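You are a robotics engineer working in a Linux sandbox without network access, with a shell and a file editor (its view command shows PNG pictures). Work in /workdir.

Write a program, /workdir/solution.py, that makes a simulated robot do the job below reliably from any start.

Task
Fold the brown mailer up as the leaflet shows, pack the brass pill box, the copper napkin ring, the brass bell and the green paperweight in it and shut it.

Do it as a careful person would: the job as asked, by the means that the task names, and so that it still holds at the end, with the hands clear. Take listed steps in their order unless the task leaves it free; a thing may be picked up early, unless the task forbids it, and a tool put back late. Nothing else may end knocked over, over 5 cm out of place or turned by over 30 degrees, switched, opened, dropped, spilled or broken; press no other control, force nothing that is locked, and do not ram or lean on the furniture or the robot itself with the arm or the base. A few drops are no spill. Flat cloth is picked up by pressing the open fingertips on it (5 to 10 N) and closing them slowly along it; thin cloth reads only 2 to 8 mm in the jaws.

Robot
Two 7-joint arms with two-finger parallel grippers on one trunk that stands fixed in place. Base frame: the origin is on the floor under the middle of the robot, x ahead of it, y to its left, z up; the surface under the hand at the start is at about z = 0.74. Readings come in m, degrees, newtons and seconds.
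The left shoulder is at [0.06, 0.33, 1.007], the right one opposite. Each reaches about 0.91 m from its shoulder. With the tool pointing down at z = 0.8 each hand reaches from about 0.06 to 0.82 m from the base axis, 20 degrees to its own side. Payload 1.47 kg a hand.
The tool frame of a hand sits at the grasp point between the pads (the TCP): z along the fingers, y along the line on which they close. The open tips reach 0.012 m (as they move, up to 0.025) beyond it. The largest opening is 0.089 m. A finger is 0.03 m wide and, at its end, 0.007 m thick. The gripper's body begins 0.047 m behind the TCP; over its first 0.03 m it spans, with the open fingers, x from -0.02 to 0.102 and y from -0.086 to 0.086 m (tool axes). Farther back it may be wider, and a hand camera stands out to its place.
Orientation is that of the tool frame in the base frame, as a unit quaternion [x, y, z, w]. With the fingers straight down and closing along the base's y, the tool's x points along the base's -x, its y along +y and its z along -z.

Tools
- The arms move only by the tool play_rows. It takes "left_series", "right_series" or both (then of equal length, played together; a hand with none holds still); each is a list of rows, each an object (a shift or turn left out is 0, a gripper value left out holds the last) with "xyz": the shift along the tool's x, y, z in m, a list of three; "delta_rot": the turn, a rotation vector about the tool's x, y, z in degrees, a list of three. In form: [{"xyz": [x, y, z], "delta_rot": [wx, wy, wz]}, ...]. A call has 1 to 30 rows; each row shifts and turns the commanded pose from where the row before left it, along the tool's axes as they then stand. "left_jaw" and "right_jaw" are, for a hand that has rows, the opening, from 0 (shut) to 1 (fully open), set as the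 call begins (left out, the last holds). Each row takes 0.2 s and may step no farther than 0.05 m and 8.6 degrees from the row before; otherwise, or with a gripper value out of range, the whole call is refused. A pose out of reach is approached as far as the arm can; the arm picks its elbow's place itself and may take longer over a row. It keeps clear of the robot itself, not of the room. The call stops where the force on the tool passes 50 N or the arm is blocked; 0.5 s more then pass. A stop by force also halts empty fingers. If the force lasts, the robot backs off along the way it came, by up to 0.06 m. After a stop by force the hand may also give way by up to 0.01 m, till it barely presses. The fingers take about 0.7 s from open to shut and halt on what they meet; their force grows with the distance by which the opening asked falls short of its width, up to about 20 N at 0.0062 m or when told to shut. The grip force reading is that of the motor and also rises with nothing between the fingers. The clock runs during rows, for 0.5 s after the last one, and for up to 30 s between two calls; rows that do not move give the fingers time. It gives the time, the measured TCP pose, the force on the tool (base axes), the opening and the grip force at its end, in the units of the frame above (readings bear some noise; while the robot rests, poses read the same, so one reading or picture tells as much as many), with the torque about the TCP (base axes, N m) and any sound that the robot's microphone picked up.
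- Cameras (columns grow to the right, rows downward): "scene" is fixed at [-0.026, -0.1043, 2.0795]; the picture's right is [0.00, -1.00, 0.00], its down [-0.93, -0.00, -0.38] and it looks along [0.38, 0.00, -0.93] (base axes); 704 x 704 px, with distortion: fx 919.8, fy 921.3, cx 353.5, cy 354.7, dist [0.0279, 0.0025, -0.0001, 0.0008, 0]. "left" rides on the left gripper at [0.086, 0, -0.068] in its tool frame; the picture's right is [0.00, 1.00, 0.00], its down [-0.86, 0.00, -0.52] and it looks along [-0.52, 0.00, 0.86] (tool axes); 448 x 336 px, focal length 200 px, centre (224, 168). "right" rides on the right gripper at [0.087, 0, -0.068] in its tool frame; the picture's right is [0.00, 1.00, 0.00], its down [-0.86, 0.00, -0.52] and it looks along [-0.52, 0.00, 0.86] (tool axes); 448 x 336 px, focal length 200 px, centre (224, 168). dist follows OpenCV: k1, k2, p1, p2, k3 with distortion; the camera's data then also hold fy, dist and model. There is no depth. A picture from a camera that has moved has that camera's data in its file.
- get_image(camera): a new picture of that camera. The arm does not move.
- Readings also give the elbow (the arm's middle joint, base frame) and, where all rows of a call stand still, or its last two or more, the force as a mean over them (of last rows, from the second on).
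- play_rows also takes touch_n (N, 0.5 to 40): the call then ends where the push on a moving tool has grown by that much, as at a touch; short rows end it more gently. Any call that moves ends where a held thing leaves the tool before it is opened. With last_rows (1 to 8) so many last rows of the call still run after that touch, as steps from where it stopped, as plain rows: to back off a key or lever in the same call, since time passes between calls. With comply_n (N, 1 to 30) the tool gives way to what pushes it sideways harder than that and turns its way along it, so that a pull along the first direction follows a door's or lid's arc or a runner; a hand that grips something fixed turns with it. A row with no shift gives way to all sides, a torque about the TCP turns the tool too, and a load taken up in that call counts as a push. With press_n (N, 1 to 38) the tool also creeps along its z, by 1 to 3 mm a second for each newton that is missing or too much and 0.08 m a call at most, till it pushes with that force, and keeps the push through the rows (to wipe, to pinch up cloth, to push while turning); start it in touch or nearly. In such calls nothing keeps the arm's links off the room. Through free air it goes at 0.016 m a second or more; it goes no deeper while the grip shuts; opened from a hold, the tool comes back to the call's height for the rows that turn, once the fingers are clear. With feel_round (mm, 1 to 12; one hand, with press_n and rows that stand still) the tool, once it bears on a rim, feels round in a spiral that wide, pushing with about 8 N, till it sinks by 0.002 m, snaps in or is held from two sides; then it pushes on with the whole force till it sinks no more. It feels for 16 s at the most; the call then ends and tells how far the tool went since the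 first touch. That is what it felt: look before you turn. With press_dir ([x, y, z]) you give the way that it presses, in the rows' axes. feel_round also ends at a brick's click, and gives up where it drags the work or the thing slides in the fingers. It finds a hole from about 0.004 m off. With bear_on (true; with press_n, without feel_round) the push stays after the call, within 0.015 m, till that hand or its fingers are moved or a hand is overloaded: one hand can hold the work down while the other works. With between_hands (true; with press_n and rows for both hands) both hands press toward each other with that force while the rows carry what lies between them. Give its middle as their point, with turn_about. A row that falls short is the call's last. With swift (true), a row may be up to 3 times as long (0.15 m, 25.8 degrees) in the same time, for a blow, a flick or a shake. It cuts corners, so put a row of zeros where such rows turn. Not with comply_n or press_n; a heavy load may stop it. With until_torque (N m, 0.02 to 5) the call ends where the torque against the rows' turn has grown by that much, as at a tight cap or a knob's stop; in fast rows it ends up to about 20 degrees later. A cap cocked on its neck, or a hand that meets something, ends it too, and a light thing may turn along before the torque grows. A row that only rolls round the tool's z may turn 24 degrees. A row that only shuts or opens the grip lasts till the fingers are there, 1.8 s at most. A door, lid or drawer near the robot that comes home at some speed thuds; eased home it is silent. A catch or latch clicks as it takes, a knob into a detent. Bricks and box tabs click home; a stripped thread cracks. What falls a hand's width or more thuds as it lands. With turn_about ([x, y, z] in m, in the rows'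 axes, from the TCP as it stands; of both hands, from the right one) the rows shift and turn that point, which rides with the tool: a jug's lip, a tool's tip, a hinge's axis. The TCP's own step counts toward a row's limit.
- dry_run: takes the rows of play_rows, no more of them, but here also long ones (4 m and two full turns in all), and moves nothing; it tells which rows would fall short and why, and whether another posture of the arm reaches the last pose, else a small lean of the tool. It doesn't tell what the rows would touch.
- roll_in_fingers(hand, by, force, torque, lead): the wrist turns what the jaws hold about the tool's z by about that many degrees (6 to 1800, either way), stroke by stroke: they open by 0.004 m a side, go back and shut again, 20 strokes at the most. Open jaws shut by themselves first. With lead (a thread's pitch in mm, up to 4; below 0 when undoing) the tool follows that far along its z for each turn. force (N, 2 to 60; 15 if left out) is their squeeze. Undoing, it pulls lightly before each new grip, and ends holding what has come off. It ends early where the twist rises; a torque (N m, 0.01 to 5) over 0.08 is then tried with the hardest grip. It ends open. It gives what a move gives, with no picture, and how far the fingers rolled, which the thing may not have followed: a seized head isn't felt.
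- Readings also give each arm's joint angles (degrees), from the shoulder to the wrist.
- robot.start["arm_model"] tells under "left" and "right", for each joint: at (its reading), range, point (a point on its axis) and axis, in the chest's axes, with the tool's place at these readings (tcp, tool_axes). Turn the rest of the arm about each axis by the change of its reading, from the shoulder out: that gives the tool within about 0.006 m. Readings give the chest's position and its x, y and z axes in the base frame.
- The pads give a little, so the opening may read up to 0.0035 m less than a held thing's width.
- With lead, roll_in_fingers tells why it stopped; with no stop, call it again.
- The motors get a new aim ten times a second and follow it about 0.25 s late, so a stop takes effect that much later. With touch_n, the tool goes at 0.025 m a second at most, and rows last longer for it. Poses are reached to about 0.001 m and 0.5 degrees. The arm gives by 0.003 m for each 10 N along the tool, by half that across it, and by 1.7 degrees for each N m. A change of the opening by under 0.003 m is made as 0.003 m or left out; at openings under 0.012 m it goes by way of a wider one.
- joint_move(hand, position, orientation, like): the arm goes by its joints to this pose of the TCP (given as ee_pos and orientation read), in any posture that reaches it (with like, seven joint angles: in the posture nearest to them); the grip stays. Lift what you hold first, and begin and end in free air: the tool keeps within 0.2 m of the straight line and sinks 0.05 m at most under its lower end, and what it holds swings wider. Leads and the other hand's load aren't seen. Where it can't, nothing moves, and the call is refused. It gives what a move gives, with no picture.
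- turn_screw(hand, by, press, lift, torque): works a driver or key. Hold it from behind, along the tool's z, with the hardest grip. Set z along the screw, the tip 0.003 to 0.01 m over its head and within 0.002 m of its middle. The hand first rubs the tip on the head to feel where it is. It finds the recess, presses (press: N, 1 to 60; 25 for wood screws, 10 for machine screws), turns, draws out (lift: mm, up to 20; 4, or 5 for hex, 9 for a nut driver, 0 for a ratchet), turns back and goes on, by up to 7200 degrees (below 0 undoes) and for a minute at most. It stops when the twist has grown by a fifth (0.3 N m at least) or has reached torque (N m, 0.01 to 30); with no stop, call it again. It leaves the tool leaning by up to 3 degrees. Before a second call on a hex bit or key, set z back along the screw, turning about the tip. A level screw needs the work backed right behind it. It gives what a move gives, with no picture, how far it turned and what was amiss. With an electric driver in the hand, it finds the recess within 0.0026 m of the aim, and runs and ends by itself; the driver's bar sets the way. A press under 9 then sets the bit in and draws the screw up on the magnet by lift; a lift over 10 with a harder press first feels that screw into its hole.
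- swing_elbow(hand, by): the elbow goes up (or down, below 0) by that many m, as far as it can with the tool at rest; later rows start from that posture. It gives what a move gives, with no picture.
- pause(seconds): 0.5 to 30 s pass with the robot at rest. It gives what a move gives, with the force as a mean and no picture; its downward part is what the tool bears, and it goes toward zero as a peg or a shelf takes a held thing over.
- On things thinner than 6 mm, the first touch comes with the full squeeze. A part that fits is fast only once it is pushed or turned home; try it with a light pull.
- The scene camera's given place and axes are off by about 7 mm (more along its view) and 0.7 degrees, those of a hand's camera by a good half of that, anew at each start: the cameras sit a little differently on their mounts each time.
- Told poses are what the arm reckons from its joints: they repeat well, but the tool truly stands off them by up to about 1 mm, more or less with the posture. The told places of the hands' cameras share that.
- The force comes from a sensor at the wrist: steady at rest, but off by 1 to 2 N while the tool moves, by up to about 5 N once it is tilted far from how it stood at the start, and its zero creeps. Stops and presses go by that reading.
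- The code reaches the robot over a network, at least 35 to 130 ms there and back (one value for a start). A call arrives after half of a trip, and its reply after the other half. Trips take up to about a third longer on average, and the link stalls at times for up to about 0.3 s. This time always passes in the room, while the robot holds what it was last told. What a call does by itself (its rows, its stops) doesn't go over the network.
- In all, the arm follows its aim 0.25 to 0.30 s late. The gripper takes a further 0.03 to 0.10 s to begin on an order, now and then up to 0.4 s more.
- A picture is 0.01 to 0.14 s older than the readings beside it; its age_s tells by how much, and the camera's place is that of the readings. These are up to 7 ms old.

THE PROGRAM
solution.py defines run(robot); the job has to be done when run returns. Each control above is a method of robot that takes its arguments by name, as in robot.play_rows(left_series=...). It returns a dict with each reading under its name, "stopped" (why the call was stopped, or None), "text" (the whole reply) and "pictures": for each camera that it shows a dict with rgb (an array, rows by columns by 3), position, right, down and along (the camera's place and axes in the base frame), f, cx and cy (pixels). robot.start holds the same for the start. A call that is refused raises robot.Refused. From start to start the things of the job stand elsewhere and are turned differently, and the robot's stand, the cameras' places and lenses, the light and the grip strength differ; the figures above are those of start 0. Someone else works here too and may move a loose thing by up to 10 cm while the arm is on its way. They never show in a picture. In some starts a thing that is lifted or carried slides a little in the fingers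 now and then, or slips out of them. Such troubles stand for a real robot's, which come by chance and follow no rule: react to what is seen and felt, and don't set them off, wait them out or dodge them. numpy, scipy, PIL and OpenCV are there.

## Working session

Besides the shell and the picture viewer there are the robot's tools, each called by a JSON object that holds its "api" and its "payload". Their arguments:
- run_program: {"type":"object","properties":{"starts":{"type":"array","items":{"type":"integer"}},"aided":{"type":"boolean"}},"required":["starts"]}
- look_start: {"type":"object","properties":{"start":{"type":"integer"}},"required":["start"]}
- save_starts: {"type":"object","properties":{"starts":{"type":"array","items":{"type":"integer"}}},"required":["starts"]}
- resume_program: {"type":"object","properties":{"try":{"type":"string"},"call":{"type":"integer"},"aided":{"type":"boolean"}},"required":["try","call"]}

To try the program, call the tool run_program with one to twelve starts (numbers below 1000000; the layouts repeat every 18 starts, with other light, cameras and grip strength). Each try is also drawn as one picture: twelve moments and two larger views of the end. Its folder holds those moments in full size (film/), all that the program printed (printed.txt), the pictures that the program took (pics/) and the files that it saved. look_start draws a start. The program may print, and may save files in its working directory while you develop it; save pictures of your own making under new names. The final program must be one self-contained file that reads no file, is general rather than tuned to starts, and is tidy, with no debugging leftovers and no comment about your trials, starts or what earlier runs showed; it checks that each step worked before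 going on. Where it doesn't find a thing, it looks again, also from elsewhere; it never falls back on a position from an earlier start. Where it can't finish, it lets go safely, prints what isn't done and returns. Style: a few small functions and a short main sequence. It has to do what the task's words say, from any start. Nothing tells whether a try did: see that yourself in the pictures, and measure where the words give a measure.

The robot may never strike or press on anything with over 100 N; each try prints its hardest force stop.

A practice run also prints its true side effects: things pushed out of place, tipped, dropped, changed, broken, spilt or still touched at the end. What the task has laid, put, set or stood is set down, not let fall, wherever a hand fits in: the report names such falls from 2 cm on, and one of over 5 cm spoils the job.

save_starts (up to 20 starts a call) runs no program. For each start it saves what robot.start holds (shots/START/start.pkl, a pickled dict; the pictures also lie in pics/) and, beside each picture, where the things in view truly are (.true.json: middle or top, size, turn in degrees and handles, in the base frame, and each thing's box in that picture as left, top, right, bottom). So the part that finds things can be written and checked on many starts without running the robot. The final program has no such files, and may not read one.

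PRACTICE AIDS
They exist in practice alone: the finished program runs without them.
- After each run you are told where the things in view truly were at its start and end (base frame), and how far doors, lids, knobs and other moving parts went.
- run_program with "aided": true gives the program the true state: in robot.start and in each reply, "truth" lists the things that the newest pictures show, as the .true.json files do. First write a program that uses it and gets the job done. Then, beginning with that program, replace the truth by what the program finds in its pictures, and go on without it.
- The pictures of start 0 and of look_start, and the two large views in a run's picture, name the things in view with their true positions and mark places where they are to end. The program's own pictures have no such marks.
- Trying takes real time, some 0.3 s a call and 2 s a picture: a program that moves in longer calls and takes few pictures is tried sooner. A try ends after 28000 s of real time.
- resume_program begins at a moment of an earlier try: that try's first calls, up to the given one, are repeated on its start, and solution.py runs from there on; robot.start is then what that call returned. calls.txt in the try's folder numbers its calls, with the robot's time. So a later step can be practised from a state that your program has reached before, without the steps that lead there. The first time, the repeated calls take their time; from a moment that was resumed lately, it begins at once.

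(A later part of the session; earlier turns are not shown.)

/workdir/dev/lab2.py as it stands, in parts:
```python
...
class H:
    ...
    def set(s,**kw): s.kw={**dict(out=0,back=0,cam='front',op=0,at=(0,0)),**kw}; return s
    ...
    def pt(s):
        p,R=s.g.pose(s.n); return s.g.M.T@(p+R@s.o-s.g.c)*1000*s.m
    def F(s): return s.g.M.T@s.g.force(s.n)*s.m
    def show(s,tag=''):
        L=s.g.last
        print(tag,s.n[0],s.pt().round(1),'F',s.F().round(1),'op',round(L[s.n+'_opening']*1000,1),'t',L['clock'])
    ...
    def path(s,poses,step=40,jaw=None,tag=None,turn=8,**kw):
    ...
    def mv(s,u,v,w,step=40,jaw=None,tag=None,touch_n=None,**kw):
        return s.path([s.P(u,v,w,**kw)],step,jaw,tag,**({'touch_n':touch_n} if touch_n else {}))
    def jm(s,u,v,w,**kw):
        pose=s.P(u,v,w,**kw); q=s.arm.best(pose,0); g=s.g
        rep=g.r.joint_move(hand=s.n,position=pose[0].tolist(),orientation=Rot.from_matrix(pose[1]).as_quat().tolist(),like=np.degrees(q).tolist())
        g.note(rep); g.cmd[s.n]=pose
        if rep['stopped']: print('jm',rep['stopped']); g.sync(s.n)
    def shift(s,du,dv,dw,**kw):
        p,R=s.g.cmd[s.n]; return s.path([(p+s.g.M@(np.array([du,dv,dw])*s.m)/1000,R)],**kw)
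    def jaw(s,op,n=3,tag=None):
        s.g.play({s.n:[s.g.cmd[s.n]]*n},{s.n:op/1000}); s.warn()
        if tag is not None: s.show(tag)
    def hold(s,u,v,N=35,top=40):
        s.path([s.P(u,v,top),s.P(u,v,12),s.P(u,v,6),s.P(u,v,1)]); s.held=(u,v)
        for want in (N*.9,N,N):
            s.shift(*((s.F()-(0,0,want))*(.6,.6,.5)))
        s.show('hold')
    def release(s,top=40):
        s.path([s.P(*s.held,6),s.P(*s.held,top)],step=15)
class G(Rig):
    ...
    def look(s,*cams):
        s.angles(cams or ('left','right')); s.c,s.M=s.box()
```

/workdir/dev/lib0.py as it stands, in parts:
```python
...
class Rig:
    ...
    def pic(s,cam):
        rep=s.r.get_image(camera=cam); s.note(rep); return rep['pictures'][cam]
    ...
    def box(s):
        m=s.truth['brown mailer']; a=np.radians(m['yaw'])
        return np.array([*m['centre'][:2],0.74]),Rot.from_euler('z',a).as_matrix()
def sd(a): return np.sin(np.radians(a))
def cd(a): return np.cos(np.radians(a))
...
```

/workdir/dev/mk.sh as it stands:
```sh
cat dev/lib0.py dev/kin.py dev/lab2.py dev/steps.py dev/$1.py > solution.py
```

View /workdir/runs/019_start17/film.png

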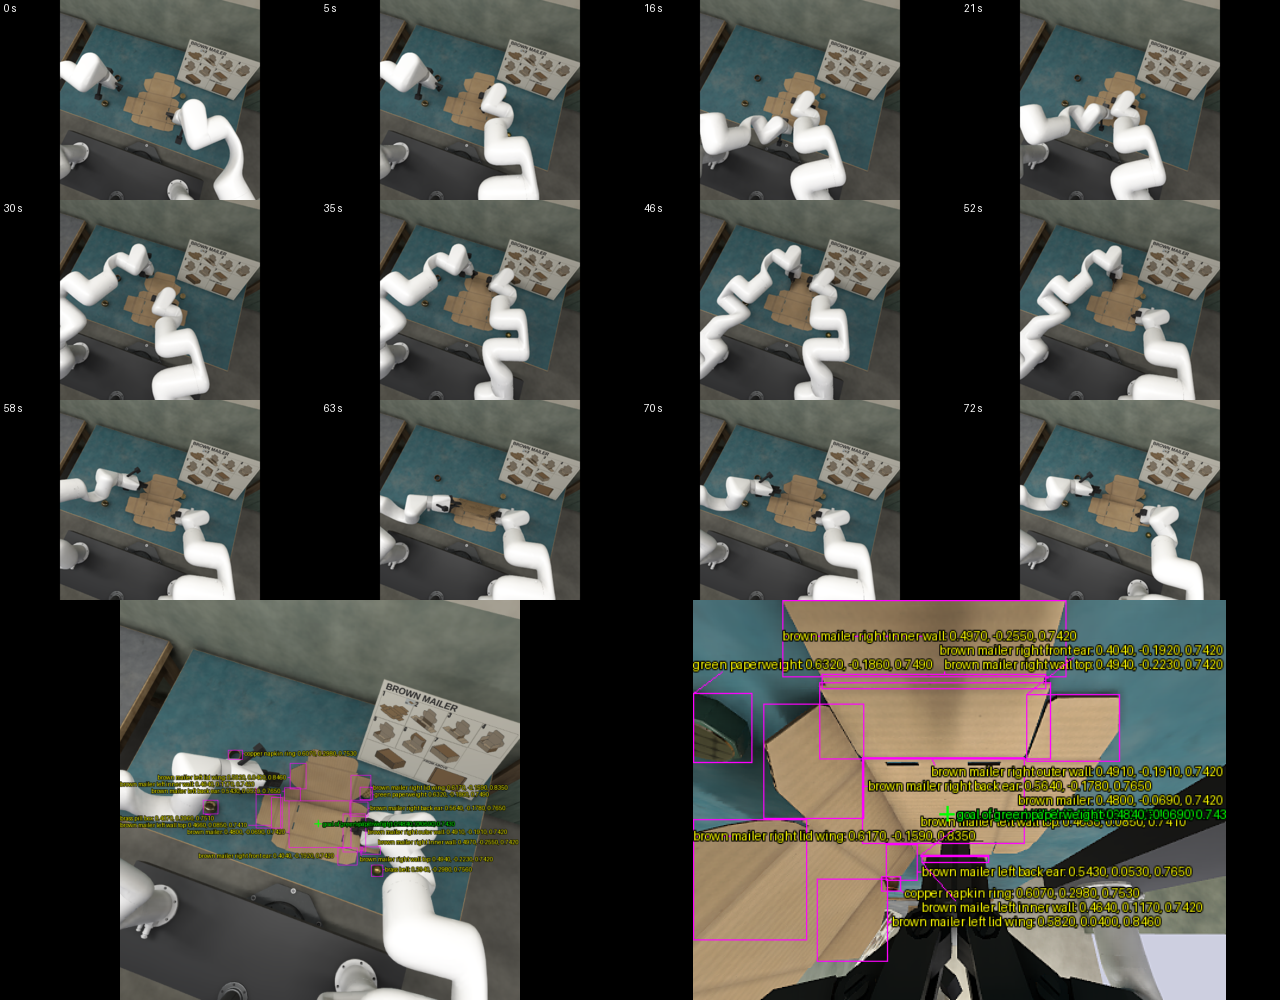

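```bash
cd /workdir; cat > dev/e14.py <<'EOF'
def trial(g,B,tag,dig,w0,**kw):
    B.set(**kw); op=kw.get('op',0)
    u=25
    P=lambda e,w: B.P(u,-59-e,w); r=57.5
    B.path([P(r+9,12)]*3,jaw=op)
    B.path([P(r+7,8),P(r+6,w0)])
    e=r-dig; B.path([P(e,w0)],step=6); f0=B.F(); p0=B.pt()
    B.path([P(e*cd(12),e*sd(12))]); out=[]
    for i in range(4):
        out.append('%.1f %.1f (%.1f %.1f)'%(*B.F()[1:],*B.pt()[1:]))
        if abs(B.F()[1])<1: break
        if i==0: B.g.pic(B.n); out.append('a=%.1f'%g.truth['brown mailer front wall']['now'])
        B.path([g.cmd[B.n]]*5)
    B.g.pic(B.n); out.append('a=%.1f'%g.truth['brown mailer front wall']['now'])
    print(tag,dig,w0,f0.round(1),p0[1:].round(1),'|',' | '.join(out))
    B.path([P(r+8,12)])
    g.c,g.M=g.box()
def run(robot):
    g=G(robot); A,B=g.R,g.L
    A.set(out=15,cam='out').jm(40,50,90); A.jaw(0)
    B.set(cam='front',at=(-15,0),back=0,out=5).jm(25,-122,80); B.jaw(0)
    A.hold(-15,35,32)
    for back in (0,-3,4,10):
        for dig in (6,11):
            trial(g,B,'side back%d'%back,dig,-.5,cam='front',at=(-15,0),back=back,out=5)
    B.mv(25,-130,80); B.set(cam='out').jm(25,-122,80)
    for back in (-4,-12,-25):
        for dig in (6,11):
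            trial(g,B,'pad back%d'%back,dig,-.5,cam='out',op=70,pad=(0,-1),back=back)
EOF
sh dev/mk.sh e14
```

```text
(no output)
```

{"api": "run_program", "payload": {"starts": [9], "aided": true}}

```text
start 9: the program ran to its end; ended at 171 s after 154 calls; force stops 0; side effects: order box is still touched; picture: runs/020_start9/film.png
truly, at the start (base frame, m): brown mailer middle [0.503, 0.032, 0.741], turned -90.0 degrees; brass pill box middle [0.368, 0.261, 0.751], turned -66.0 degrees; brown mailer inside top [0.507, 0.032, 0.743], turned -90.0 degrees; copper napkin ring middle [0.635, 0.288, 0.753], turned 90.0 degrees; brass bell middle [0.603, -0.317, 0.756], turned -58.0 degrees; green paperweight middle [0.495, -0.286, 0.749], turned -23.0 degrees; brown mailer right front ear middle [0.417, -0.085, 0.741], turned to -0.0 degrees (shut 90.0, open 0.0); brown mailer right inner wall middle [0.504, -0.155, 0.741], turned to 0.0 degrees (shut 90.0, open 0.0); brown mailer right wall top middle [0.504, -0.123, 0.741], turned to 0.0 degrees (shut 90.0, open 0.0); brown mailer right outer wall middle [0.504, -0.091, 0.741], turned to -0.0 degrees (shut 90.0, open 0.0); brown mailer left front ear middle [0.416, 0.147, 0.741], turned to -0.0 degrees (shut 90.0, open 0.0); brown mailer left wall top middle [0.502, 0.186, 0.741], turned to 0.0 degrees (shut 90.0, open 0.0); brown mailer right back ear middle [0.591, -0.084, 0.741], turned to 0.0 degrees (shut 90.0, open 0.0); brown mailer left inner wall middle [0.502, 0.218, 0.741], turned to 0.0 degrees (shut 90.0, open 0.0); brown mailer left outer wall middle [0.502, 0.154, 0.741], turned to -0.0 degrees (shut 90.0, open 0.0); brown mailer front wall middle [0.415, 0.031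, 0.741], turned to 0.0 degrees (shut 90.0, open 0.0)
truly, at the end (base frame, m): brown mailer middle [0.519, 0.033, 0.741], turned -94.0 degrees; brass pill box middle [0.368, 0.261, 0.751], turned -66.0 degrees; brown mailer inside top [0.523, 0.033, 0.743], turned -94.0 degrees; copper napkin ring middle [0.635, 0.288, 0.753], turned 90.0 degrees; brass bell middle [0.603, -0.317, 0.756], turned -58.0 degrees; green paperweight middle [0.495, -0.286, 0.749], turned -23.0 degrees; brown mailer front wall middle [0.431, 0.039, 0.741], turned to -0.0 degrees (shut 90.0, open 0.0); brown mailer back wall middle [0.606, 0.027, 0.742], turned to 0.0 degrees (shut 90.0, open 0.0); brown mailer left front ear middle [0.44, 0.155, 0.742], turned to 0.0 degrees (shut 90.0, open 0.0); brown mailer left outer wall middle [0.527, 0.155, 0.742], turned to 0.0 degrees (shut 90.0, open 0.0); brown mailer left back ear middle [0.613, 0.143, 0.742], turned to 0.0 degrees (shut 90.0, open 0.0); brown mailer right outer wall middle [0.51, -0.089, 0.742], turned to 0.1 degrees (shut 90.0, open 0.0); brown mailer right back ear middle [0.597, -0.089, 0.742], turned to 0.1 degrees (shut 90.0, open 0.0); brown mailer right front ear middle [0.424, -0.076, 0.742], turned to 0.0 degrees (shut 90.0, open 0.0); brown mailer left wall top middle [0.529, 0.188, 0.742], turned to -0.0 degrees (shut 90.0, open 0.0); brown mailer lid middle [0.693, 0.021, 0.742], turned to -0.0 degrees (shut 90.0, open 0.0)
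truly, parts that move: brown mailer right front ear turns from 90 (shut) to 0 (open) degrees: -0 at the start, -0 to -0 on the way, 0 at the end; brown mailer right inner wall turns from 90 (shut) to 0 (open) degrees: 0 at the start, 0 to 0 on the way, 0 at the end; brown mailer right wall top turns from 90 (shut) to 0 (open) degrees: 0 at the start, 0 to 0 on the way, 0 at the end; brown mailer right outer wall turns from 90 (shut) to 0 (open) degrees: -0 at the start, -0 to 0.1 on the way, 0.1 at the end; brown mailer left front ear turns from 90 (shut) to 0 (open) degrees: -0 at the start, -0 to -0 on the way, 0 at the end; brown mailer left wall top turns from 90 (shut) to 0 (open) degrees: 0 at the start, 0 to 0 on the way, -0 at the end; brown mailer right back ear turns from 90 (shut) to 0 (open) degrees: 0 at the start, 0 to 0.1 on the way, 0.1 at the end; brown mailer left inner wall turns from 90 (shut) to 0 (open) degrees: 0 at the start, 0 to 0 on the way, 0 at the end
hold r [-16.2  36.9   6.5] F [ 1.9 -3.6 31.6] op 0.0 t 14.6
side back0 6 -0.5 [  1.1 -10.7   6.9] [-116.1    0.3] | -6.5 -1.8 (-114.8 8.1) | a=7.6 | -6.6 -1.7 (-114.8 8.1) | -6.5 -1.6 (-114.7 8.1) | -6.3 -1.7 (-114.7 8.1) | a=7.6
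side back0 11 -0.5 [  0.7 -17.   10.6] [-114.9    0.3] | -11.0 -1.2 (-112.3 6.0) | a=5.9 | -10.9 -1.0 (-112.2 6.1) | -10.9 -1.2 (-112.2 6.1) | -10.9 -1.2 (-112.1 6.1) | a=5.9
side back-3 6 -0.5 [  0.7 -13.1  10. ] [-117.     1.4] | -8.1 -1.0 (-115.6 7.8) | a=6.6 | -8.0 -0.9 (-115.6 7.8) | -8.0 -0.8 (-115.5 7.8) | -7.9 -0.8 (-115.5 7.8) | a=6.6
side back-3 11 -0.5 [  1.5 -20.2  12.9] [-115.4    0.8] | -11.3 -0.8 (-113.0 5.3) | a=4.4 | -11.6 -0.5 (-112.9 5.5) | -11.6 -0.7 (-112.9 5.5) | -11.6 -0.5 (-112.8 5.5) | a=4.6
side back4 6 -0.5 [  0.5 -12.2   8.3] [-117.     0.4] | -9.9 -0.9 (-116.1 7.5) | a=7.4 | -9.8 -0.7 (-116.1 7.5) | -9.6 -0.7 (-116.0 7.5) | -9.8 -0.5 (-116.0 7.5) | a=7.4
side back4 11 -0.5 [  1.7 -21.5  13.1] [-117.6    0.1] | -13.2 -0.8 (-114.5 5.2) | a=5.4 | -13.6 -0.6 (-114.4 5.3) | -13.6 -0.4 (-114.4 5.3) | -13.4 -0.8 (-114.4 5.3) | a=5.4
side back10 6 -0.5 [  1.6 -13.8   9.1] [-117.2    0.2] | -10.4 -1.1 (-116.9 7.3) | a=7.0 | -10.5 -1.0 (-116.8 7.3) | -10.4 -0.7 (-116.8 7.3) | -10.4 -0.9 (-116.8 7.3) | a=7.0
side back10 11 -0.5 [  2.7 -20.6  13. ] [-117.1    0.3] | -14.1 -0.2 (-114.6 5.1) | a=4.5 | -14.1 -0.6 (-114.5 5.1) | -14.0 -0.7 (-114.5 5.1) | -13.9 -0.7 (-114.5 5.1) | a=4.5
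pad back-4 6 -0.5 [ 0.8 -7.2  5.3] [-115.6    0. ] | -7.6 -1.6 (-115.5 7.8) | a=7.7 | -7.4 -1.6 (-115.5 7.7) | -7.5 -1.5 (-115.5 7.7) | -7.4 -1.5 (-115.5 7.7) | a=7.7
pad back-4 11 -0.5 [  0.8 -14.8   7.3] [-114.4   -0.9] | -14.2 -0.5 (-114.4 5.6) | a=6.0 | -14.1 -0.3 (-114.3 5.6) | -14.0 -0.2 (-114.2 5.6) | -13.7 -0.3 (-114.2 5.6) | a=6.0
pad back-12 6 -0.5 [ 0.5 -7.4  5.1] [-114.8    0.7] | -7.1 -0.3 (-114.6 8.2) | a=7.3 | -7.1 -0.3 (-114.5 8.1) | -7.2 -0.3 (-114.5 8.1) | -7.2 -0.2 (-114.5 8.1) | a=7.3
pad back-12 11 -0.5 [  1.9 -13.6   8.7] [-113.8    0.4] | -12.7 -0.3 (-113.8 6.3) | a=5.8 | -12.6 0.1 (-113.7 6.3) | -12.7 0.0 (-113.7 6.3) | -12.5 0.0 (-113.6 6.3) | a=5.8
pad back-25 6 -0.5 [ 0.1 -1.6  4.3] [-111.5    1.7] | 0.5 0.5 (-110.4 10.9) | a=-0.0
pad back-25 11 -0.5 [ 0.5 -0.5  2.9] [-105.4    1.2] | 0.1 0.6 (-105.8 9.3) | a=-0.0
```

```bash
cd /workdir; cat > dev/steps.py <<'EOF'
def pry(g,B,hinge,d,r,dig=7,to=55):
    """hinge point (u,v); d outward unit dir; r panel length"""
    hinge=np.array(hinge,float); d=np.array(d,float)
    P=lambda e,w: B.P(*(hinge+d*e),w)
    B.path([P(r+7,25),P(r+7,8),P(r+6,-.5)])
    e=r-dig; B.path([P(e,-.5)],step=6,tag='edge')
    B.path([P((e+k)*cd(a),(e+k)*sd(a)) for a,k in ((12,-1),(25,-2),(40,-1),(to,0))],tag='lift')
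    B.path([P((r+8)*cd(to),(r+8)*sd(to)),P(r+12,30),P(r+12,8)])
def front_wall(g,A,B):
    A.set(out=15,cam='out').jm(40,20,90); A.jaw(0)
    B.set(cam='front',at=(-15,0),back=2,out=5).jm(25,-122,80); B.jaw(0)
    A.hold(-5,35,32)
    pry(g,B,(22,-59),(0,-1),57.5)
    g.look(B.n)
    B.path([B.P(25,-105,10),B.P(25,-82,28)]+[B.P(25,-59-44*cd(a)-2*sd(a),1.5+44*sd(a)-2*cd(a),back=-10,out=10) for a in(90,105,120)],step=12,tag='120')
    for a in (135,145,155,165,175):
        B.mv(25,-59-44*cd(a)-2*sd(a),1.5+44*sd(a)-2*cd(a),back=-15,out=20,tag=a); g.look(B.n)
    B.path([B.P(25,-60,48),B.P(25,-95,50),B.P(25,-100,90)],step=20)
    g.look(B.n)
    A.release()
def wing_pose(B,th,al,be,s=129,e=22,op=3):
    t=np.array([0,cd(th),sd(th)]); n=np.array([0,-sd(th),cd(th)]); d=np.array([cd(al),0,0])+sd(al)*n
    return B.P(*(np.array([82,59,1.5])+s*t+e*d),ax=cd(be)*d+sd(be)*t,cam=t,op=op,pad=None,at=(0,0))
def wing(g,A,B):
    A.set(out=20,cam='out').jm(40,120,90); A.jaw(0)
    B.set(cam='back',op=70,pad=(1,0),out=4).jm(140,188,100); B.jaw(70)
    A.hold(40,186,28)
    pry(g,B,(82,188),(1,0),48.5,to=65)
    A.release(60)
    g.look(B.n)
    B.path([B.P(150,188,70),wing_pose(B,0,48,0,e=70,op=44)],jaw=44)
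    B.path([wing_pose(B,0,48,0,e=30,op=44)],tag='in')
    B.path([wing_pose(B,0,48,0,e=26,op=3)]*4,jaw=0,tag='pinch')
    g.look(B.n)
def raise_lid(g,A,B):
    A.set(out=25,back=-35,cam=35); A.mv(50,-20,80); A.hold(30,-45,26)
    for th0 in (0,30,60,90):
        B.path([wing_pose(B,th,max(0,48-th*.6),th*.25,e=26) for th in (th0+10,th0+20,th0+30)],tag=th0+30); A.show()
        print(g.last[B.n+'_joint angles'])
        g.look(A.n)
    for th in (130,140): B.path([wing_pose(B,th,0,30,e=26)],tag=th);g.look(A.n,'scene')
    B.path([wing_pose(B,th,max(0,48-th*.4),th*.25,e=26) for th in range(120,59,-10)],tag='back')
    B.jaw(20); B.path([wing_pose(B,60,24,15,e=80)])
    g.look(B.n,A.n,'scene')
    A.release(80)
EOF
cat > dev/e13.py <<'EOF'
def run(robot):
    g=G(robot)
    wing(g,g.R,g.L)
    raise_lid(g,g.R,g.L)
    g.L.shift(60,0,60)
    front_wall(g,g.R,g.L)
EOF
sh dev/mk.sh e13
```

```text
(no output)
```

{"api": "run_program", "payload": {"starts": [17], "aided": true}}

```text
start 17: the program ran to its end; ended at 88 s after 72 calls; force stops 0; side effects: none; picture: runs/021_start17/film.png
truly, at the start (base frame, m): brown mailer middle [0.475, -0.036, 0.741], turned -85.0 degrees; brass pill box middle [0.407, 0.306, 0.751], turned 72.0 degrees; brown mailer inside top [0.479, -0.036, 0.743], turned -85.0 degrees; copper napkin ring middle [0.607, 0.298, 0.753], turned 92.0 degrees; brass bell middle [0.394, -0.298, 0.756], turned -61.0 degrees; green paperweight middle [0.634, -0.183, 0.749], turned 23.0 degrees; brown mailer left inner wall middle [0.459, 0.15, 0.741], turned to 0.0 degrees (shut 90.0, open 0.0); brown mailer left wall top middle [0.461, 0.118, 0.741], turned to 0.0 degrees (shut 90.0, open 0.0); brown mailer left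 outer wall middle [0.464, 0.086, 0.741], turned to -0.0 degrees (shut 90.0, open 0.0); brown mailer left back ear middle [0.551, 0.087, 0.741], turned to 0.0 degrees (shut 90.0, open 0.0); brown mailer left front ear middle [0.378, 0.072, 0.741], turned to -0.0 degrees (shut 90.0, open 0.0); brown mailer right front ear middle [0.398, -0.16, 0.741], turned to -0.0 degrees (shut 90.0, open 0.0); brown mailer right wall top middle [0.488, -0.191, 0.741], turned to 0.0 degrees (shut 90.0, open 0.0); brown mailer right inner wall middle [0.491, -0.222, 0.741], turned to 0.0 degrees (shut 90.0, open 0.0); brown mailer right outer wall middle [0.485, -0.159, 0.741], turned to -0.0 degrees (shut 90.0, open 0.0); brown mailer left lid wing middle [0.641, 0.082, 0.741], turned to 0.0 degrees (shut 90.0, open 0.0)
truly, at the end (base frame, m): brown mailer middle [0.484, -0.051, 0.741], turned -91.0 degrees; brass pill box middle [0.407, 0.306, 0.751], turned 72.0 degrees; brown mailer inside top [0.488, -0.051, 0.743], turned -91.0 degrees; copper napkin ring middle [0.607, 0.298, 0.753], turned 92.0 degrees; brass bell middle [0.394, -0.298, 0.756], turned -61.0 degrees; green paperweight middle [0.634, -0.183, 0.749], turned 23.0 degrees; brown mailer back wall middle [0.558, -0.052, 0.767], turned to 59.8 degrees (shut 90.0, open 0.0); brown mailer lid middle [0.601, -0.053, 0.841], turned to 0.3 degrees (shut 90.0, open 0.0); brown mailer front wall middle [0.396, -0.049, 0.742], turned to 0.1 degrees (shut 90.0, open 0.0); brown mailer right back ear middle [0.555, -0.168, 0.765], turned to -0.1 degrees (shut 90.0, open 0.0); brown mailer left back ear middle [0.559, 0.064, 0.765], turned to -0.1 degrees (shut 90.0, open 0.0); brown mailer left lid wing middle [0.597,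 0.049, 0.846], turned to 19.7 degrees (shut 90.0, open 0.0); brown mailer right lid wing middle [0.599, -0.156, 0.843], turned to 0.6 degrees (shut 90.0, open 0.0); brown mailer right outer wall middle [0.482, -0.173, 0.742], turned to 0.1 degrees (shut 90.0, open 0.0); brown mailer left outer wall middle [0.486, 0.072, 0.742], turned to 0.1 degrees (shut 90.0, open 0.0); brown mailer left front ear middle [0.399, 0.067, 0.742], turned to 0.0 degrees (shut 90.0, open 0.0)
truly, parts that move: brown mailer left inner wall turns from 90 (shut) to 0 (open) degrees: 0 at the start, 0 to 0.2 on the way, 0.2 at the end; brown mailer left wall top turns from 90 (shut) to 0 (open) degrees: 0 at the start, 0 to 0.2 on the way, 0.2 at the end; brown mailer left outer wall turns from 90 (shut) to 0 (open) degrees: -0 at the start, -0 to 0.8 on the way, 0.1 at the end; brown mailer left back ear turns from 90 (shut) to 0 (open) degrees: 0 at the start, -0.1 to 0 on the way, -0.1 at the end; brown mailer left front ear turns from 90 (shut) to 0 (open) degrees: -0 at the start, -0 to -0 on the way, 0 at the end; brown mailer right front ear turns from 90 (shut) to 0 (open) degrees: -0 at the start, -0 to 0.3 on the way, 0.3 at the end; brown mailer right wall top turns from 90 (shut) to 0 (open) degrees: 0 at the start, 0 to 0 on the way, 0 at the end; brown mailer right inner wall turns from 90 (shut) to 0 (open) degrees: 0 at the start, 0 to 0 on the way, 0 at the end
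[ 1.6  1.8 24.1] op 0.0 t 40.6
[-18.6, 23.3, 25.9, 123.3, 76.9, 59.3, -140.3]
   ANG {'back wall': 85.6, 'front wall': 1.9, 'left lid wing': 3.3, 'lid': 3.3, 'right front ear': 0.3, 'right outer wall': 0.8} [0.48, -0.049, 0.743] -89.0 2
120 l [113.8  -2.2 114. ] F [ 8.9  2.1 -0.2] op 3.2 t 43.9
 r [ 29.4 -46.6   5.7] F [ 2.8  1.4 24.9] op 0.0 t 43.9
[-70.0, 67.1, 80.3, 153.2, 8.8, -7.8, -126.9]
   ANG {'back wall': 115.7, 'front wall': 1.3, 'left lid wing': 1.9, 'left outer wall': 0.8, 'lid': 3.9, 'right front ear': 0.3, 'right lid wing': 0.6, 'right outer wall': 0.8} [0.48, -0.05, 0.743] -89.0 1
130 l [114.7 -19.9 101.1] F [11.9  1.8  0.5] op 2.9 t 44.9
   ANG {'back wall': 125.5, 'front wall': 1.2, 'left lid wing': 1.5, 'left outer wall': 0.6, 'lid': 4.6, 'right front ear': 0.3, 'right lid wing': 0.6, 'right outer wall': 0.5} [0.48, -0.05, 0.742] -89.0 1
140 l [114.3 -33.1  90.4] F [10.1  6.8 11.9] op 4.9 t 46.2
   ANG {'back wall': 130.6, 'front wall': 1.6, 'left lid wing': 5.6, 'lid': 6.4, 'right front ear': 0.3, 'right lid wing': 0.6} [0.479, -0.05, 0.743] -89.0 2
back l [106.7 114.2 118.8] F [2.3 0.3 0.2] op 3.2 t 50.1
   ANG {'back wall': 59.8, 'front wall': 1.1, 'left lid wing': 19.7, 'right front ear': 0.3} [0.48, -0.051, 0.742] -90.0 0
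hold r [-6.  35.7  6.6] F [ 1.6 -2.7 31.2] op 0.0 t 71.7
edge l [  21.5 -116.5    0.5] F [  1.1 -11.4   5.3] op 0.0 t 74.3
lift l [ 22.  -87.5  41.8] F [-0.1 -0.   0. ] op 0.0 t 75.7
   ANG {'back wall': 59.8, 'left lid wing': 19.7, 'lid': 0.3, 'right lid wing': 0.6} [0.484, -0.051, 0.741] -91.0 0
120 l [ 25.  -38.8  40.4] F [ 0.1  0.1 -0.1] op 0.0 t 79.7
135 l [ 23.8 -29.7  35. ] F [-0.3 -0.1  0.1] op 0.0 t 80.7
   ANG {'back wall': 59.8, 'left lid wing': 19.7, 'lid': 0.3} [0.484, -0.051, 0.741] -91.0 0
145 l [ 24.6 -24.2  28.1] F [ 0.2  0.4 -0.1] op 0.0 t 81.5
   ANG {'back wall': 59.8, 'left lid wing': 19.7, 'lid': 0.3} [0.484, -0.051, 0.741] -91.0 0
155 l [ 24.9 -19.4  22. ] F [-0.1 -0.2 -0.2] op 0.0 t 82.3
   ANG {'back wall': 59.8, 'left lid wing': 19.7, 'lid': 0.3} [0.484, -0.051, 0.741] -91.0 0
165 l [ 24.9 -17.   14.8] F [-0.1  0.3 -0.2] op 0.0 t 83.2
   ANG {'back wall': 59.8, 'left lid wing': 19.7, 'lid': 0.3} [0.484, -0.051, 0.741] -91.0 0
175 l [ 25.4 -14.5  10.8] F [ 1.8 -1.8  5.2] op 0.0 t 84.0
   ANG {'back wall': 59.8, 'left lid wing': 19.7, 'lid': 0.3} [0.484, -0.051, 0.741] -91.0 0
   ANG {'back wall': 59.8, 'left lid wing': 19.7, 'lid': 0.3, 'right lid wing': 0.6} [0.484, -0.051, 0.741] -91.0 0
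```

```bash
cd /workdir; cat runs/021*/printed.txt | head -30
```

```text
hold r [ 38.9 187.9   7.9] F [-0.2 -1.3 24.5] op 0.0 t 16.8
edge l [129.  188.1   0.6] F [ 6.  -2.6  3.6] op 71.3 t 19.6
lift l [104.5 188.5  42.2] F [ 6.7 -2.2  7.4] op 71.6 t 20.9
   ANG {'left lid wing': 26.7} [0.475, -0.036, 0.742] -85.0 0
in l [102.1 188.1  24.4] F [-0.1  0.5 -0.4] op 44.1 t 27.3
pinch l [ 95.9 188.3  25.6] F [-2.1 -1.3  5. ] op 3.5 t 28.7
   ANG {'left lid wing': 43.7, 'left outer wall': 0.4, 'right lid wing': 0.6, 'tuck flap': 1.4} [0.476, -0.045, 0.742] -86.0 0
hold r [ 29.8 -44.6   5.7] F [ 0.3  0.5 24.6] op 0.0 t 35.1
30 l [107.6 168.1  79.1] F [ 1.4  5.3 -0.5] op 3.2 t 36.9
 r [ 30.1 -44.6   5.9] F [ 1.1 -0.1 25.8] op 0.0 t 36.9
[-8.9, 35.0, 20.2, 109.2, 79.8, 44.5, -75.4]
   ANG {'back wall': 14.3, 'front wall': 4.3, 'left lid wing': 32.1, 'lid': 10.6, 'right front ear': 0.3, 'right outer wall': 0.9, 'tuck flap': 1.4} [0.477, -0.046, 0.746] -87.0 4
60 l [112.4 122.8 116.9] F [4.8 4.  0.2] op 3.2 t 38.7
 r [ 30.2 -44.5   5.7] F [ 1.3  0.7 25.1] op 0.0 t 38.7
[-16.9, 32.9, 23.5, 113.7, 79.2, 58.9, -110.1]
   ANG {'back wall': 49.9, 'front wall': 2.6, 'left lid wing': 15.2, 'lid': 8.1, 'right front ear': 0.3, 'right outer wall': 1.1, 'tuck flap': 1.4} [0.478, -0.047, 0.744] -88.0 2
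90 l [112.9  62.3 131. ] F [ 4.8  3.2 -0.3] op 3.2 t 40.6
 r [ 30.4 -44.8   5.8] F [ 1.6  1.8 24.1] op 0.0 t 40.6
[-18.6, 23.3, 25.9, 123.3, 76.9, 59.3, -140.3]
   ANG {'back wall': 85.6, 'front wall': 1.9, 'left lid wing': 3.3, 'lid': 3.3, 'right front ear': 0.3, 'right outer wall': 0.8} [0.48, -0.049, 0.743] -89.0 2
120 l [113.8  -2.2 114. ] F [ 8.9  2.1 -0.2] op 3.2 t 43.9
 r [ 29.4 -46.6   5.7] F [ 2.8  1.4 24.9] op 0.0 t 43.9
[-70.0, 67.1, 80.3, 153.2, 8.8, -7.8, -126.9]
   ANG {'back wall': 115.7, 'front wall': 1.3, 'left lid wing': 1.9, 'left outer wall': 0.8, 'lid': 3.9, 'right front ear': 0.3, 'right lid wing': 0.6, 'right outer wall': 0.8} [0.48, -0.05, 0.743] -89.0 1
130 l [114.7 -19.9 101.1] F [11.9  1.8  0.5] op 2.9 t 44.9
   ANG {'back wall': 125.5, 'front wall': 1.2, 'left lid wing': 1.5, 'left outer wall': 0.6, 'lid': 4.6, 'right front ear': 0.3, 'right lid wing': 0.6, 'right outer wall': 0.5} [0.48, -0.05, 0.742] -89.0 1
140 l [114.3 -33.1  90.4] F [10.1  6.8 11.9] op 4.9 t 46.2
   ANG {'back wall': 130.6, 'front wall': 1.6, 'left lid wing': 5.6, 'lid': 6.4, 'right front ear': 0.3, 'right lid wing': 0.6} [0.479, -0.05, 0.743] -89.0 2
back l [106.7 114.2 118.8] F [2.3 0.3 0.2] op 3.2 t 50.1
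   ANG {'back wall': 59.8, 'front wall': 1.1, 'left lid wing': 19.7, 'right front ear': 0.3} [0.48, -0.051, 0.742] -90.0 0
```

```bash
cd /workdir; sed -n 40,56p runs/021*/calls.txt | cut -c1-150
cat > dev/e14.py <<'EOF'
def trial(g,B,tag,dig,w0,**kw):
    B.set(**kw); op=kw.get('op',0)
    u=25
    P=lambda e,w: B.P(u,-59-e,w); r=57.5
    B.path([P(r+9,12)]*3,jaw=op)
    B.path([P(r+7,8),P(r+6,w0)])
    e=r-dig; B.path([P(e,w0)],step=6); f0=B.F(); p0=B.pt()
    out=[]
    for a in (12,18,24,30,36,44):
        B.path([P((e-1)*cd(a),(e-1)*sd(a))])
        out.append('%.1f %.1f (%.1f %.1f)'%(*B.F()[1:],*B.pt()[1:]))
        B.g.pic(B.n); out.append('a=%.1f'%g.truth['brown mailer front wall']['now'])
        if abs(B.F()[1])<1: break
    print(tag,dig,w0,f0.round(1),p0[1:].round(1),'|',' | '.join(out))
    B.path([P(r+8,30)]); B.path([P(r+8,12)])
    g.look(B.n)
def run(robot):
    g=G(robot); A,B=g.R,g.L
    A.set(out=15,cam='out').jm(40,50,90); A.jaw(0)
    B.set(cam='front',at=(-15,0),back=0,out=5).jm(25,-122,80); B.jaw(0)
    A.hold(-15,35,32)
    trial(g,B,'side',7,-.5,cam='front',at=(-15,0),back=2,out=5)
    B.mv(25,-130,80); B.set(cam='out').jm(25,-122,80)
    trial(g,B,'pad',7,-.5,cam='out',op=70,pad=(0,-1),back=-4)
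EOF
sh dev/mk.sh e14
```

```text
40 53.3 s play_rows
41 53.3 s get_image
42 53.4 s get_image
43 53.4 s get_image
44 55.2 s play_rows
45 57.2 s play_rows
46 61.5 s joint_move
47 62.7 s play_rows
48 66.3 s joint_move
49 67.7 s play_rows
50 69.3 s play_rows
51 70.1 s play_rows
52 70.9 s play_rows
53 71.7 s play_rows
54 73.1 s play_rows
55 74.3 s play_rows
56 75.7 s play_rows
```

{"api": "run_program", "payload": {"starts": [9], "aided": true}}

```text
start 9: the program ran to its end; ended at 43 s after 44 calls; force stops 0; side effects: order box is still touched; picture: runs/022_start9/film.png
truly, at the start (base frame, m): brown mailer middle [0.503, 0.032, 0.741], turned -90.0 degrees; brass pill box middle [0.368, 0.261, 0.751], turned -66.0 degrees; brown mailer inside top [0.507, 0.032, 0.743], turned -90.0 degrees; copper napkin ring middle [0.635, 0.288, 0.753], turned 90.0 degrees; brass bell middle [0.603, -0.317, 0.756], turned -58.0 degrees; green paperweight middle [0.495, -0.286, 0.749], turned -23.0 degrees; brown mailer right front ear middle [0.417, -0.085, 0.741], turned to -0.0 degrees (shut 90.0, open 0.0); brown mailer right inner wall middle [0.504, -0.155, 0.741], turned to 0.0 degrees (shut 90.0, open 0.0); brown mailer right wall top middle [0.504, -0.123, 0.741], turned to 0.0 degrees (shut 90.0, open 0.0); brown mailer right outer wall middle [0.504, -0.091, 0.741], turned to -0.0 degrees (shut 90.0, open 0.0); brown mailer left front ear middle [0.416, 0.147, 0.741], turned to -0.0 degrees (shut 90.0, open 0.0); brown mailer left wall top middle [0.502, 0.186, 0.741], turned to 0.0 degrees (shut 90.0, open 0.0); brown mailer right back ear middle [0.591, -0.084, 0.741], turned to 0.0 degrees (shut 90.0, open 0.0); brown mailer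 left inner wall middle [0.502, 0.218, 0.741], turned to 0.0 degrees (shut 90.0, open 0.0); brown mailer left outer wall middle [0.502, 0.154, 0.741], turned to -0.0 degrees (shut 90.0, open 0.0); brown mailer front wall middle [0.415, 0.031, 0.741], turned to 0.0 degrees (shut 90.0, open 0.0)
truly, at the end (base frame, m): brown mailer middle [0.508, 0.032, 0.741], turned -91.0 degrees; brass pill box middle [0.368, 0.261, 0.751], turned -66.0 degrees; brown mailer inside top [0.512, 0.032, 0.743], turned -91.0 degrees; copper napkin ring middle [0.635, 0.288, 0.753], turned 90.0 degrees; brass bell middle [0.603, -0.317, 0.756], turned -58.0 degrees; green paperweight middle [0.495, -0.286, 0.749], turned -23.0 degrees; brown mailer front wall middle [0.421, 0.033, 0.747], turned to 11.8 degrees (shut 90.0, open 0.0); brown mailer back wall middle [0.596, 0.031, 0.742], turned to 0.0 degrees (shut 90.0, open 0.0); brown mailer left front ear middle [0.424, 0.149, 0.747], turned to 0.0 degrees (shut 90.0, open 0.0); brown mailer left outer wall middle [0.51, 0.155, 0.742], turned to 0.0 degrees (shut 90.0, open 0.0); brown mailer left back ear middle [0.597, 0.147, 0.742], turned to 0.0 degrees (shut 90.0, open 0.0); brown mailer right outer wall middle [0.507, -0.09, 0.742], turned to 0.1 degrees (shut 90.0, open 0.0); brown mailer right back ear middle [0.593, -0.085, 0.742], turned to 0.1 degrees (shut 90.0, open 0.0); brown mailer right front ear middle [0.421, -0.083, 0.747], turned to 0.0 degrees (shut 90.0, open 0.0); brown mailer lid middle [0.683, 0.03, 0.742], turned to -0.0 degrees (shut 90.0, open 0.0); brown mailer left wall top middle [0.51, 0.187, 0.742], turned to 0.0 degrees (shut 90.0, open 0.0)
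truly, parts that move: brown mailer right front ear turns from 90 (shut) to 0 (open) degrees: -0 at the start, -0 to -0 on the way, 0 at the end; brown mailer right inner wall turns from 90 (shut) to 0 (open) degrees: 0 at the start, 0 to 0 on the way, 0 at the end; brown mailer right wall top turns from 90 (shut) to 0 (open) degrees: 0 at the start, 0 to 0 on the way, -0 at the end; brown mailer right outer wall turns from 90 (shut) to 0 (open) degrees: -0 at the start, -0 to 0.1 on the way, 0.1 at the end; brown mailer left front ear turns from 90 (shut) to 0 (open) degrees: -0 at the start, -0 to -0 on the way, 0 at the end; brown mailer left wall top turns from 90 (shut) to 0 (open) degrees: 0 at the start, 0 to 0 on the way, 0 at the end; brown mailer right back ear turns from 90 (shut) to 0 (open) degrees: 0 at the start, 0 to 0.1 on the way, 0.1 at the end; brown mailer left inner wall turns from 90 (shut) to 0 (open) degrees: 0 at the start, 0 to 0 on the way, 0 at the end
hold r [-16.3  36.    6.8] F [ 1.6 -2.  29.7] op 0.0 t 14.6
side 7 -0.5 [  0.2 -12.1   7.9] [-116.5    0.2] | -9.1 -1.3 (-114.4 7.2) | a=6.7 | -9.4 -1.9 (-113.5 11.2) | a=10.8 | -10.3 -2.3 (-112.4 15.1) | a=15.2 | -12.2 -0.6 (-110.0 21.4) | a=21.2 | -0.4 -0.1 (-99.4 29.1) | a=4.3
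   ANG {'front wall': 4.3} [0.508, 0.032, 0.741] -91.0 0
     ! left hand out of reach, approached as far as the arm can: row 1 (row 1: the arm would meet the other arm; short by 0.007 m and 0.0 degrees)
pad 7 -0.5 [ 0.8 -8.9  4.1] [-116.    -0.1] | -9.7 -0.7 (-114.8 8.8) | a=13.1 | -10.5 -0.7 (-113.6 12.5) | a=17.1 | -10.1 -0.3 (-112.0 17.3) | a=22.1 | -10.4 0.0 (-109.6 22.1) | a=27.4 | -10.3 0.6 (-106.7 27.3) | a=33.0 | -10.0 1.2 (-106.3 27.9) | a=33.3
   ANG {'front wall': 11.8} [0.508, 0.032, 0.741] -91.0 0
```

```bash
cd /workdir; python3 - <<'EOF'
s=open('dev/steps.py').read()
a=s.index('def front_wall'); b=s.index('def wing_pose')
s=s[:a]+'''def front_wall(g,A,B):
    A.set(out=22,cam='out').mv(40,20,90)
    B.set(cam='out',op=40,pad=(0,-1),back=-7,out=0).jm(27,-125,80); B.jaw(40)
    A.hold(0,40,32)
    pry(g,B,(27,-59),(0,-1),57,to=52)
    g.look(B.n)
    B.set(cam='out',back=-10,out=15); B.path([B.P(35,-130,45)]*2,jaw=0)
    B.path([B.P(35,-130,10),B.P(35,-112,10),B.P(35,-88,28)]+[B.P(35,-59-44*cd(a)-6*sd(a),1.5+44*sd(a)-6*cd(a)) for a in(90,105,120)],step=12,tag='120')
    for a in (130,140):
        B.mv(35,-59-44*cd(a)-6*sd(a),1.5+44*sd(a)-6*cd(a),tag=a); g.look(B.n)
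    B.path([B.P(35,-65,48),B.P(35,-100,50),B.P(35,-105,90)],step=20)
    g.look(B.n)
    A.release()
def ears(g,A,B):
    A.set(out=15,cam='out'); A.mv(50,0,90); A.hold(20,0,20)
    B.set(cam='front',out=42).jm(150,-100,70)
    for k in (-1,1):
        B.path([B.P(165,k*105,40),B.P(128,k*105,10)])
        for p in ((125,55,14),(112,30,26),(95,25,30),(70,27,30),(58,30,30)):
            B.mv(p[0],k*p[1],p[2],step=15,tag=p); g.look(A.n)
        B.path([B.P(100,k*10,35),B.P(165,0,40)],step=20)
        g.look(A.n,B.n)
    A.release(90)
'''+s[b:]
s=s.replace("    for th in (130,140): B.path([wing_pose(B,th,0,30,e=26)],tag=th);g.look(A.n,'scene')\n","    B.path([wing_pose(B,136,0,30,e=26)],tag=136);g.look(A.n)\n")
s=s.replace("""        print(g.last[B.n+'_joint angles'])
        g.look(A.n)
""","")
open('dev/steps.py','w').write(s)
EOF
cat > dev/e13.py <<'EOF'
def run(robot):
    g=G(robot)
    wing(g,g.R,g.L)
    raise_lid(g,g.R,g.L)
    g.L.shift(60,0,60)
    front_wall(g,g.R,g.L)
EOF
sh dev/mk.sh e13
```

```text
(no output)
```

{"api": "run_program", "payload": {"starts": [17], "aided": true}}

```text
start 17: the program ran to its end; ended at 84 s after 58 calls; force stops 0; side effects: none; picture: runs/023_start17/film.png
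truly, at the start (base frame, m): brown mailer middle [0.475, -0.036, 0.741], turned -85.0 degrees; brass pill box middle [0.407, 0.306, 0.751], turned 72.0 degrees; brown mailer inside top [0.479, -0.036, 0.743], turned -85.0 degrees; copper napkin ring middle [0.607, 0.298, 0.753], turned 92.0 degrees; brass bell middle [0.394, -0.298, 0.756], turned -61.0 degrees; green paperweight middle [0.634, -0.183, 0.749], turned 23.0 degrees; brown mailer left inner wall middle [0.459, 0.15, 0.741], turned to 0.0 degrees (shut 90.0, open 0.0); brown mailer left wall top middle [0.461, 0.118, 0.741], turned to 0.0 degrees (shut 90.0, open 0.0); brown mailer left outer wall middle [0.464, 0.086, 0.741], turned to -0.0 degrees (shut 90.0, open 0.0); brown mailer left back ear middle [0.551, 0.087, 0.741], turned to 0.0 degrees (shut 90.0, open 0.0); brown mailer left front ear middle [0.378, 0.072, 0.741], turned to -0.0 degrees (shut 90.0, open 0.0); brown mailer right front ear middle [0.398, -0.16, 0.741], turned to -0.0 degrees (shut 90.0, open 0.0); brown mailer right wall top middle [0.488, -0.191, 0.741], turned to 0.0 degrees (shut 90.0, open 0.0); brown mailer right inner wall middle [0.491, -0.222, 0.741], turned to 0.0 degrees (shut 90.0, open 0.0); brown mailer right outer wall middle [0.485, -0.159, 0.741], turned to -0.0 degrees (shut 90.0, open 0.0); brown mailer left lid wing middle [0.641, 0.082, 0.741], turned to 0.0 degrees (shut 90.0, open 0.0)
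truly, at the end (base frame, m): brown mailer middle [0.48, -0.05, 0.741], turned -89.0 degrees; brass pill box middle [0.407, 0.306, 0.751], turned 72.0 degrees; brown mailer inside top [0.484, -0.05, 0.743], turned -89.0 degrees; copper napkin ring middle [0.607, 0.298, 0.753], turned 92.0 degrees; brown mailer back wall middle [0.554, -0.049, 0.767], turned to 59.7 degrees (shut 90.0, open 0.0); brown mailer lid middle [0.597, -0.048, 0.841], turned to -0.1 degrees (shut 90.0, open 0.0); brown mailer right back ear middle [0.555, -0.165, 0.765], turned to -0.2 degrees (shut 90.0, open 0.0); brown mailer front wall middle [0.392, -0.052, 0.742], turned to 0.1 degrees (shut 90.0, open 0.0); brown mailer right lid wing middle [0.6, -0.152, 0.842], turned to 0.5 degrees (shut 90.0, open 0.0); brown mailer right outer wall middle [0.482, -0.173, 0.742], turned to 0.2 degrees (shut 90.0, open 0.0); brown mailer left back ear middle [0.551, 0.067, 0.765], turned to -0.1 degrees (shut 90.0, open 0.0); brown mailer left front ear middle [0.391, 0.064, 0.742], turned to 0.6 degrees (shut 90.0, open 0.0); brown mailer left lid wing middle [0.59, 0.054, 0.846], turned to 20.7 degrees (shut 90.0, open 0.0); brown mailer left outer wall middle [0.478, 0.072, 0.742], turned to 0.1 degrees (shut 90.0, open 0.0); brown mailer right wall top middle [0.483, -0.205, 0.742], turned to 0.0 degrees (shut 90.0, open 0.0); brown mailer tuck flap middle [0.64, -0.047, 0.912], turned to -1.3 degrees (shut 90.0, open 0.0)
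truly, parts that move: brown mailer left inner wall turns from 90 (shut) to 0 (open) degrees: 0 at the start, 0 to 0 on the way, 0 at the end; brown mailer left wall top turns from 90 (shut) to 0 (open) degrees: 0 at the start, 0 to 0 on the way, 0 at the end; brown mailer left outer wall turns from 90 (shut) to 0 (open) degrees: -0 at the start, -0 to 0.7 on the way, 0.1 at the end; brown mailer left back ear turns from 90 (shut) to 0 (open) degrees: 0 at the start, -0.1 to 0 on the way, -0.1 at the end; brown mailer left front ear turns from 90 (shut) to 0 (open) degrees: -0 at the start, -0 to 0.6 on the way, 0.6 at the end; brown mailer right front ear turns from 90 (shut) to 0 (open) degrees: -0 at the start, -0 to 0.4 on the way, 0.4 at the end; brown mailer right wall top turns from 90 (shut) to 0 (open) degrees: 0 at the start, 0 to 0 on the way, 0 at the end; brown mailer right inner wall turns from 90 (shut) to 0 (open) degrees: 0 at the start, 0 to 0 on the way, 0 at the end
hold r [ 39.6 187.8   7.9] F [ 0.3 -0.9 24.8] op 0.0 t 16.8
edge l [129.1 187.7   0.5] F [ 6.8 -3.2  4.2] op 71.6 t 19.3
lift l [104.8 188.1  42.2] F [ 6.6 -3.2  7.4] op 71.6 t 20.7
   ANG {'left lid wing': 26.4} [0.475, -0.036, 0.742] -85.0 0
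in l [101.9 188.1  23.9] F [-0.2  0.3 -0.3] op 44.1 t 27.2
pinch l [ 95.2 188.2  25.8] F [-2.1 -1.1  5.4] op 3.5 t 28.6
   ANG {'left lid wing': 43.3, 'right lid wing': 0.5, 'tuck flap': 0.9} [0.475, -0.047, 0.742] -86.0 0
hold r [ 30.  -43.8   5.8] F [ 0.2 -1.1 25.9] op 0.0 t 35.6
30 l [108.9 169.   78.6] F [ 2.1  5.5 -0.4] op 3.2 t 37.5
 r [ 30.3 -43.6   6. ] F [ 0.7 -1.3 26. ] op 0.0 t 37.5
60 l [112.6 122.8 117.2] F [4.  4.1 0.2] op 3.2 t 39.3
 r [ 30.3 -43.5   5.8] F [ 0.9 -0.9 25.9] op 0.0 t 39.3
90 l [112.7  62.5 131.5] F [5.  3.7 0. ] op 3.2 t 41.1
 r [ 30.6 -43.1   5.9] F [ 1.1  0.  25.3] op 0.0 t 41.1
120 l [113.6  -1.7 114.6] F [ 8.9  3.2 -0.4] op 3.2 t 44.2
 r [ 31.1 -43.8   6. ] F [ 2.2 -0.6 26.3] op 0.0 t 44.2
136 l [114.  -28.7  92.7] F [8.4 4.1 1.3] op 3.2 t 45.4
   ANG {'back wall': 132.3, 'front wall': 1.4, 'left front ear': 0.6, 'left lid wing': 2.6, 'lid': 3.0, 'right front ear': 0.4, 'right lid wing': 0.5, 'right outer wall': 0.3} [0.476, -0.049, 0.743] -87.0 1
back l [106.3 114.2 120.4] F [1.2 1.5 2.2] op 3.2 t 49.0
   ANG {'back wall': 60.6, 'front wall': 1.3, 'left front ear': 0.6, 'left lid wing': 20.7, 'right front ear': 0.4} [0.477, -0.051, 0.742] -88.0 0
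hold r [-0.8 41.3  8.2] F [ 1.2 -2.9 31.4] op 0.0 t 68.6
edge l [  26.5 -114.6    1.1] F [ 0.4 -8.   4.7] op 41.5 t 71.2
lift l [ 26.7 -90.5  40.3] F [-0.   0.  -0.1] op 40.0 t 72.6
   ANG {'back wall': 59.7, 'left front ear': 0.6, 'right front ear': 0.4, 'right lid wing': 0.5} [0.48, -0.05, 0.741] -89.0 0
120 l [ 34.6 -42.8  42.7] F [-0.2  0.2 -0.1] op 0.0 t 78.2
130 l [ 34.9 -35.4  39.6] F [-0.2 -0.1  0. ] op 0.0 t 79.0
   ANG {'back wall': 59.7, 'left front ear': 0.6, 'right lid wing': 0.5} [0.48, -0.05, 0.741] -89.0 0
140 l [ 34.6 -29.1  35.3] F [ 0.2  0.  -0.2] op 0.0 t 79.9
   ANG {'back wall': 59.7, 'left front ear': 0.6, 'right lid wing': 0.5} [0.48, -0.05, 0.741] -89.0 0
   ANG {'back wall': 59.7, 'left front ear': 0.6, 'left lid wing': 20.7, 'right lid wing': 0.5} [0.48, -0.05, 0.741] -89.0 0
```

```bash
cd /workdir; sed -n 32,44p runs/023*/calls.txt | cut -c1-150 | tr '\n' ';'
python3 - <<'EOF'
s=open('dev/steps.py').read()
s=s.replace("for a,k in ((12,-1),(25,-2),(40,-1),(to,0))],tag='lift')","for a,k in ((6,-1),(12,-2),(18,-3),(25,-3),(33,-3),(41,-2),(to,-1))],tag='lift')")
s=s.replace("57,to=52)","57,dig=9,to=52)").replace("48.5,to=65)","48.5,dig=6,to=65)")
open('dev/steps.py','w').write(s)
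EOF
cat > dev/e13.py <<'EOF'
def run(robot):
    g=G(robot); g.look('left','right')
    front_wall(g,g.R,g.L)
    ears(g,g.R,g.L)
EOF
sh dev/mk.sh e13
```

```text
32 51.5 s play_rows;33 51.6 s get_image;34 51.6 s get_image;35 51.6 s get_image;36 54.3 s play_rows;37 55.5 s play_rows;38 57.9 s play_rows;39 63.2 s joint_move;40 64.6 s play_rows;41 66.2 s play_rows;42 67.0 s play_rows;43 67.8 s play_rows;44 68.6 s play_rows;
```

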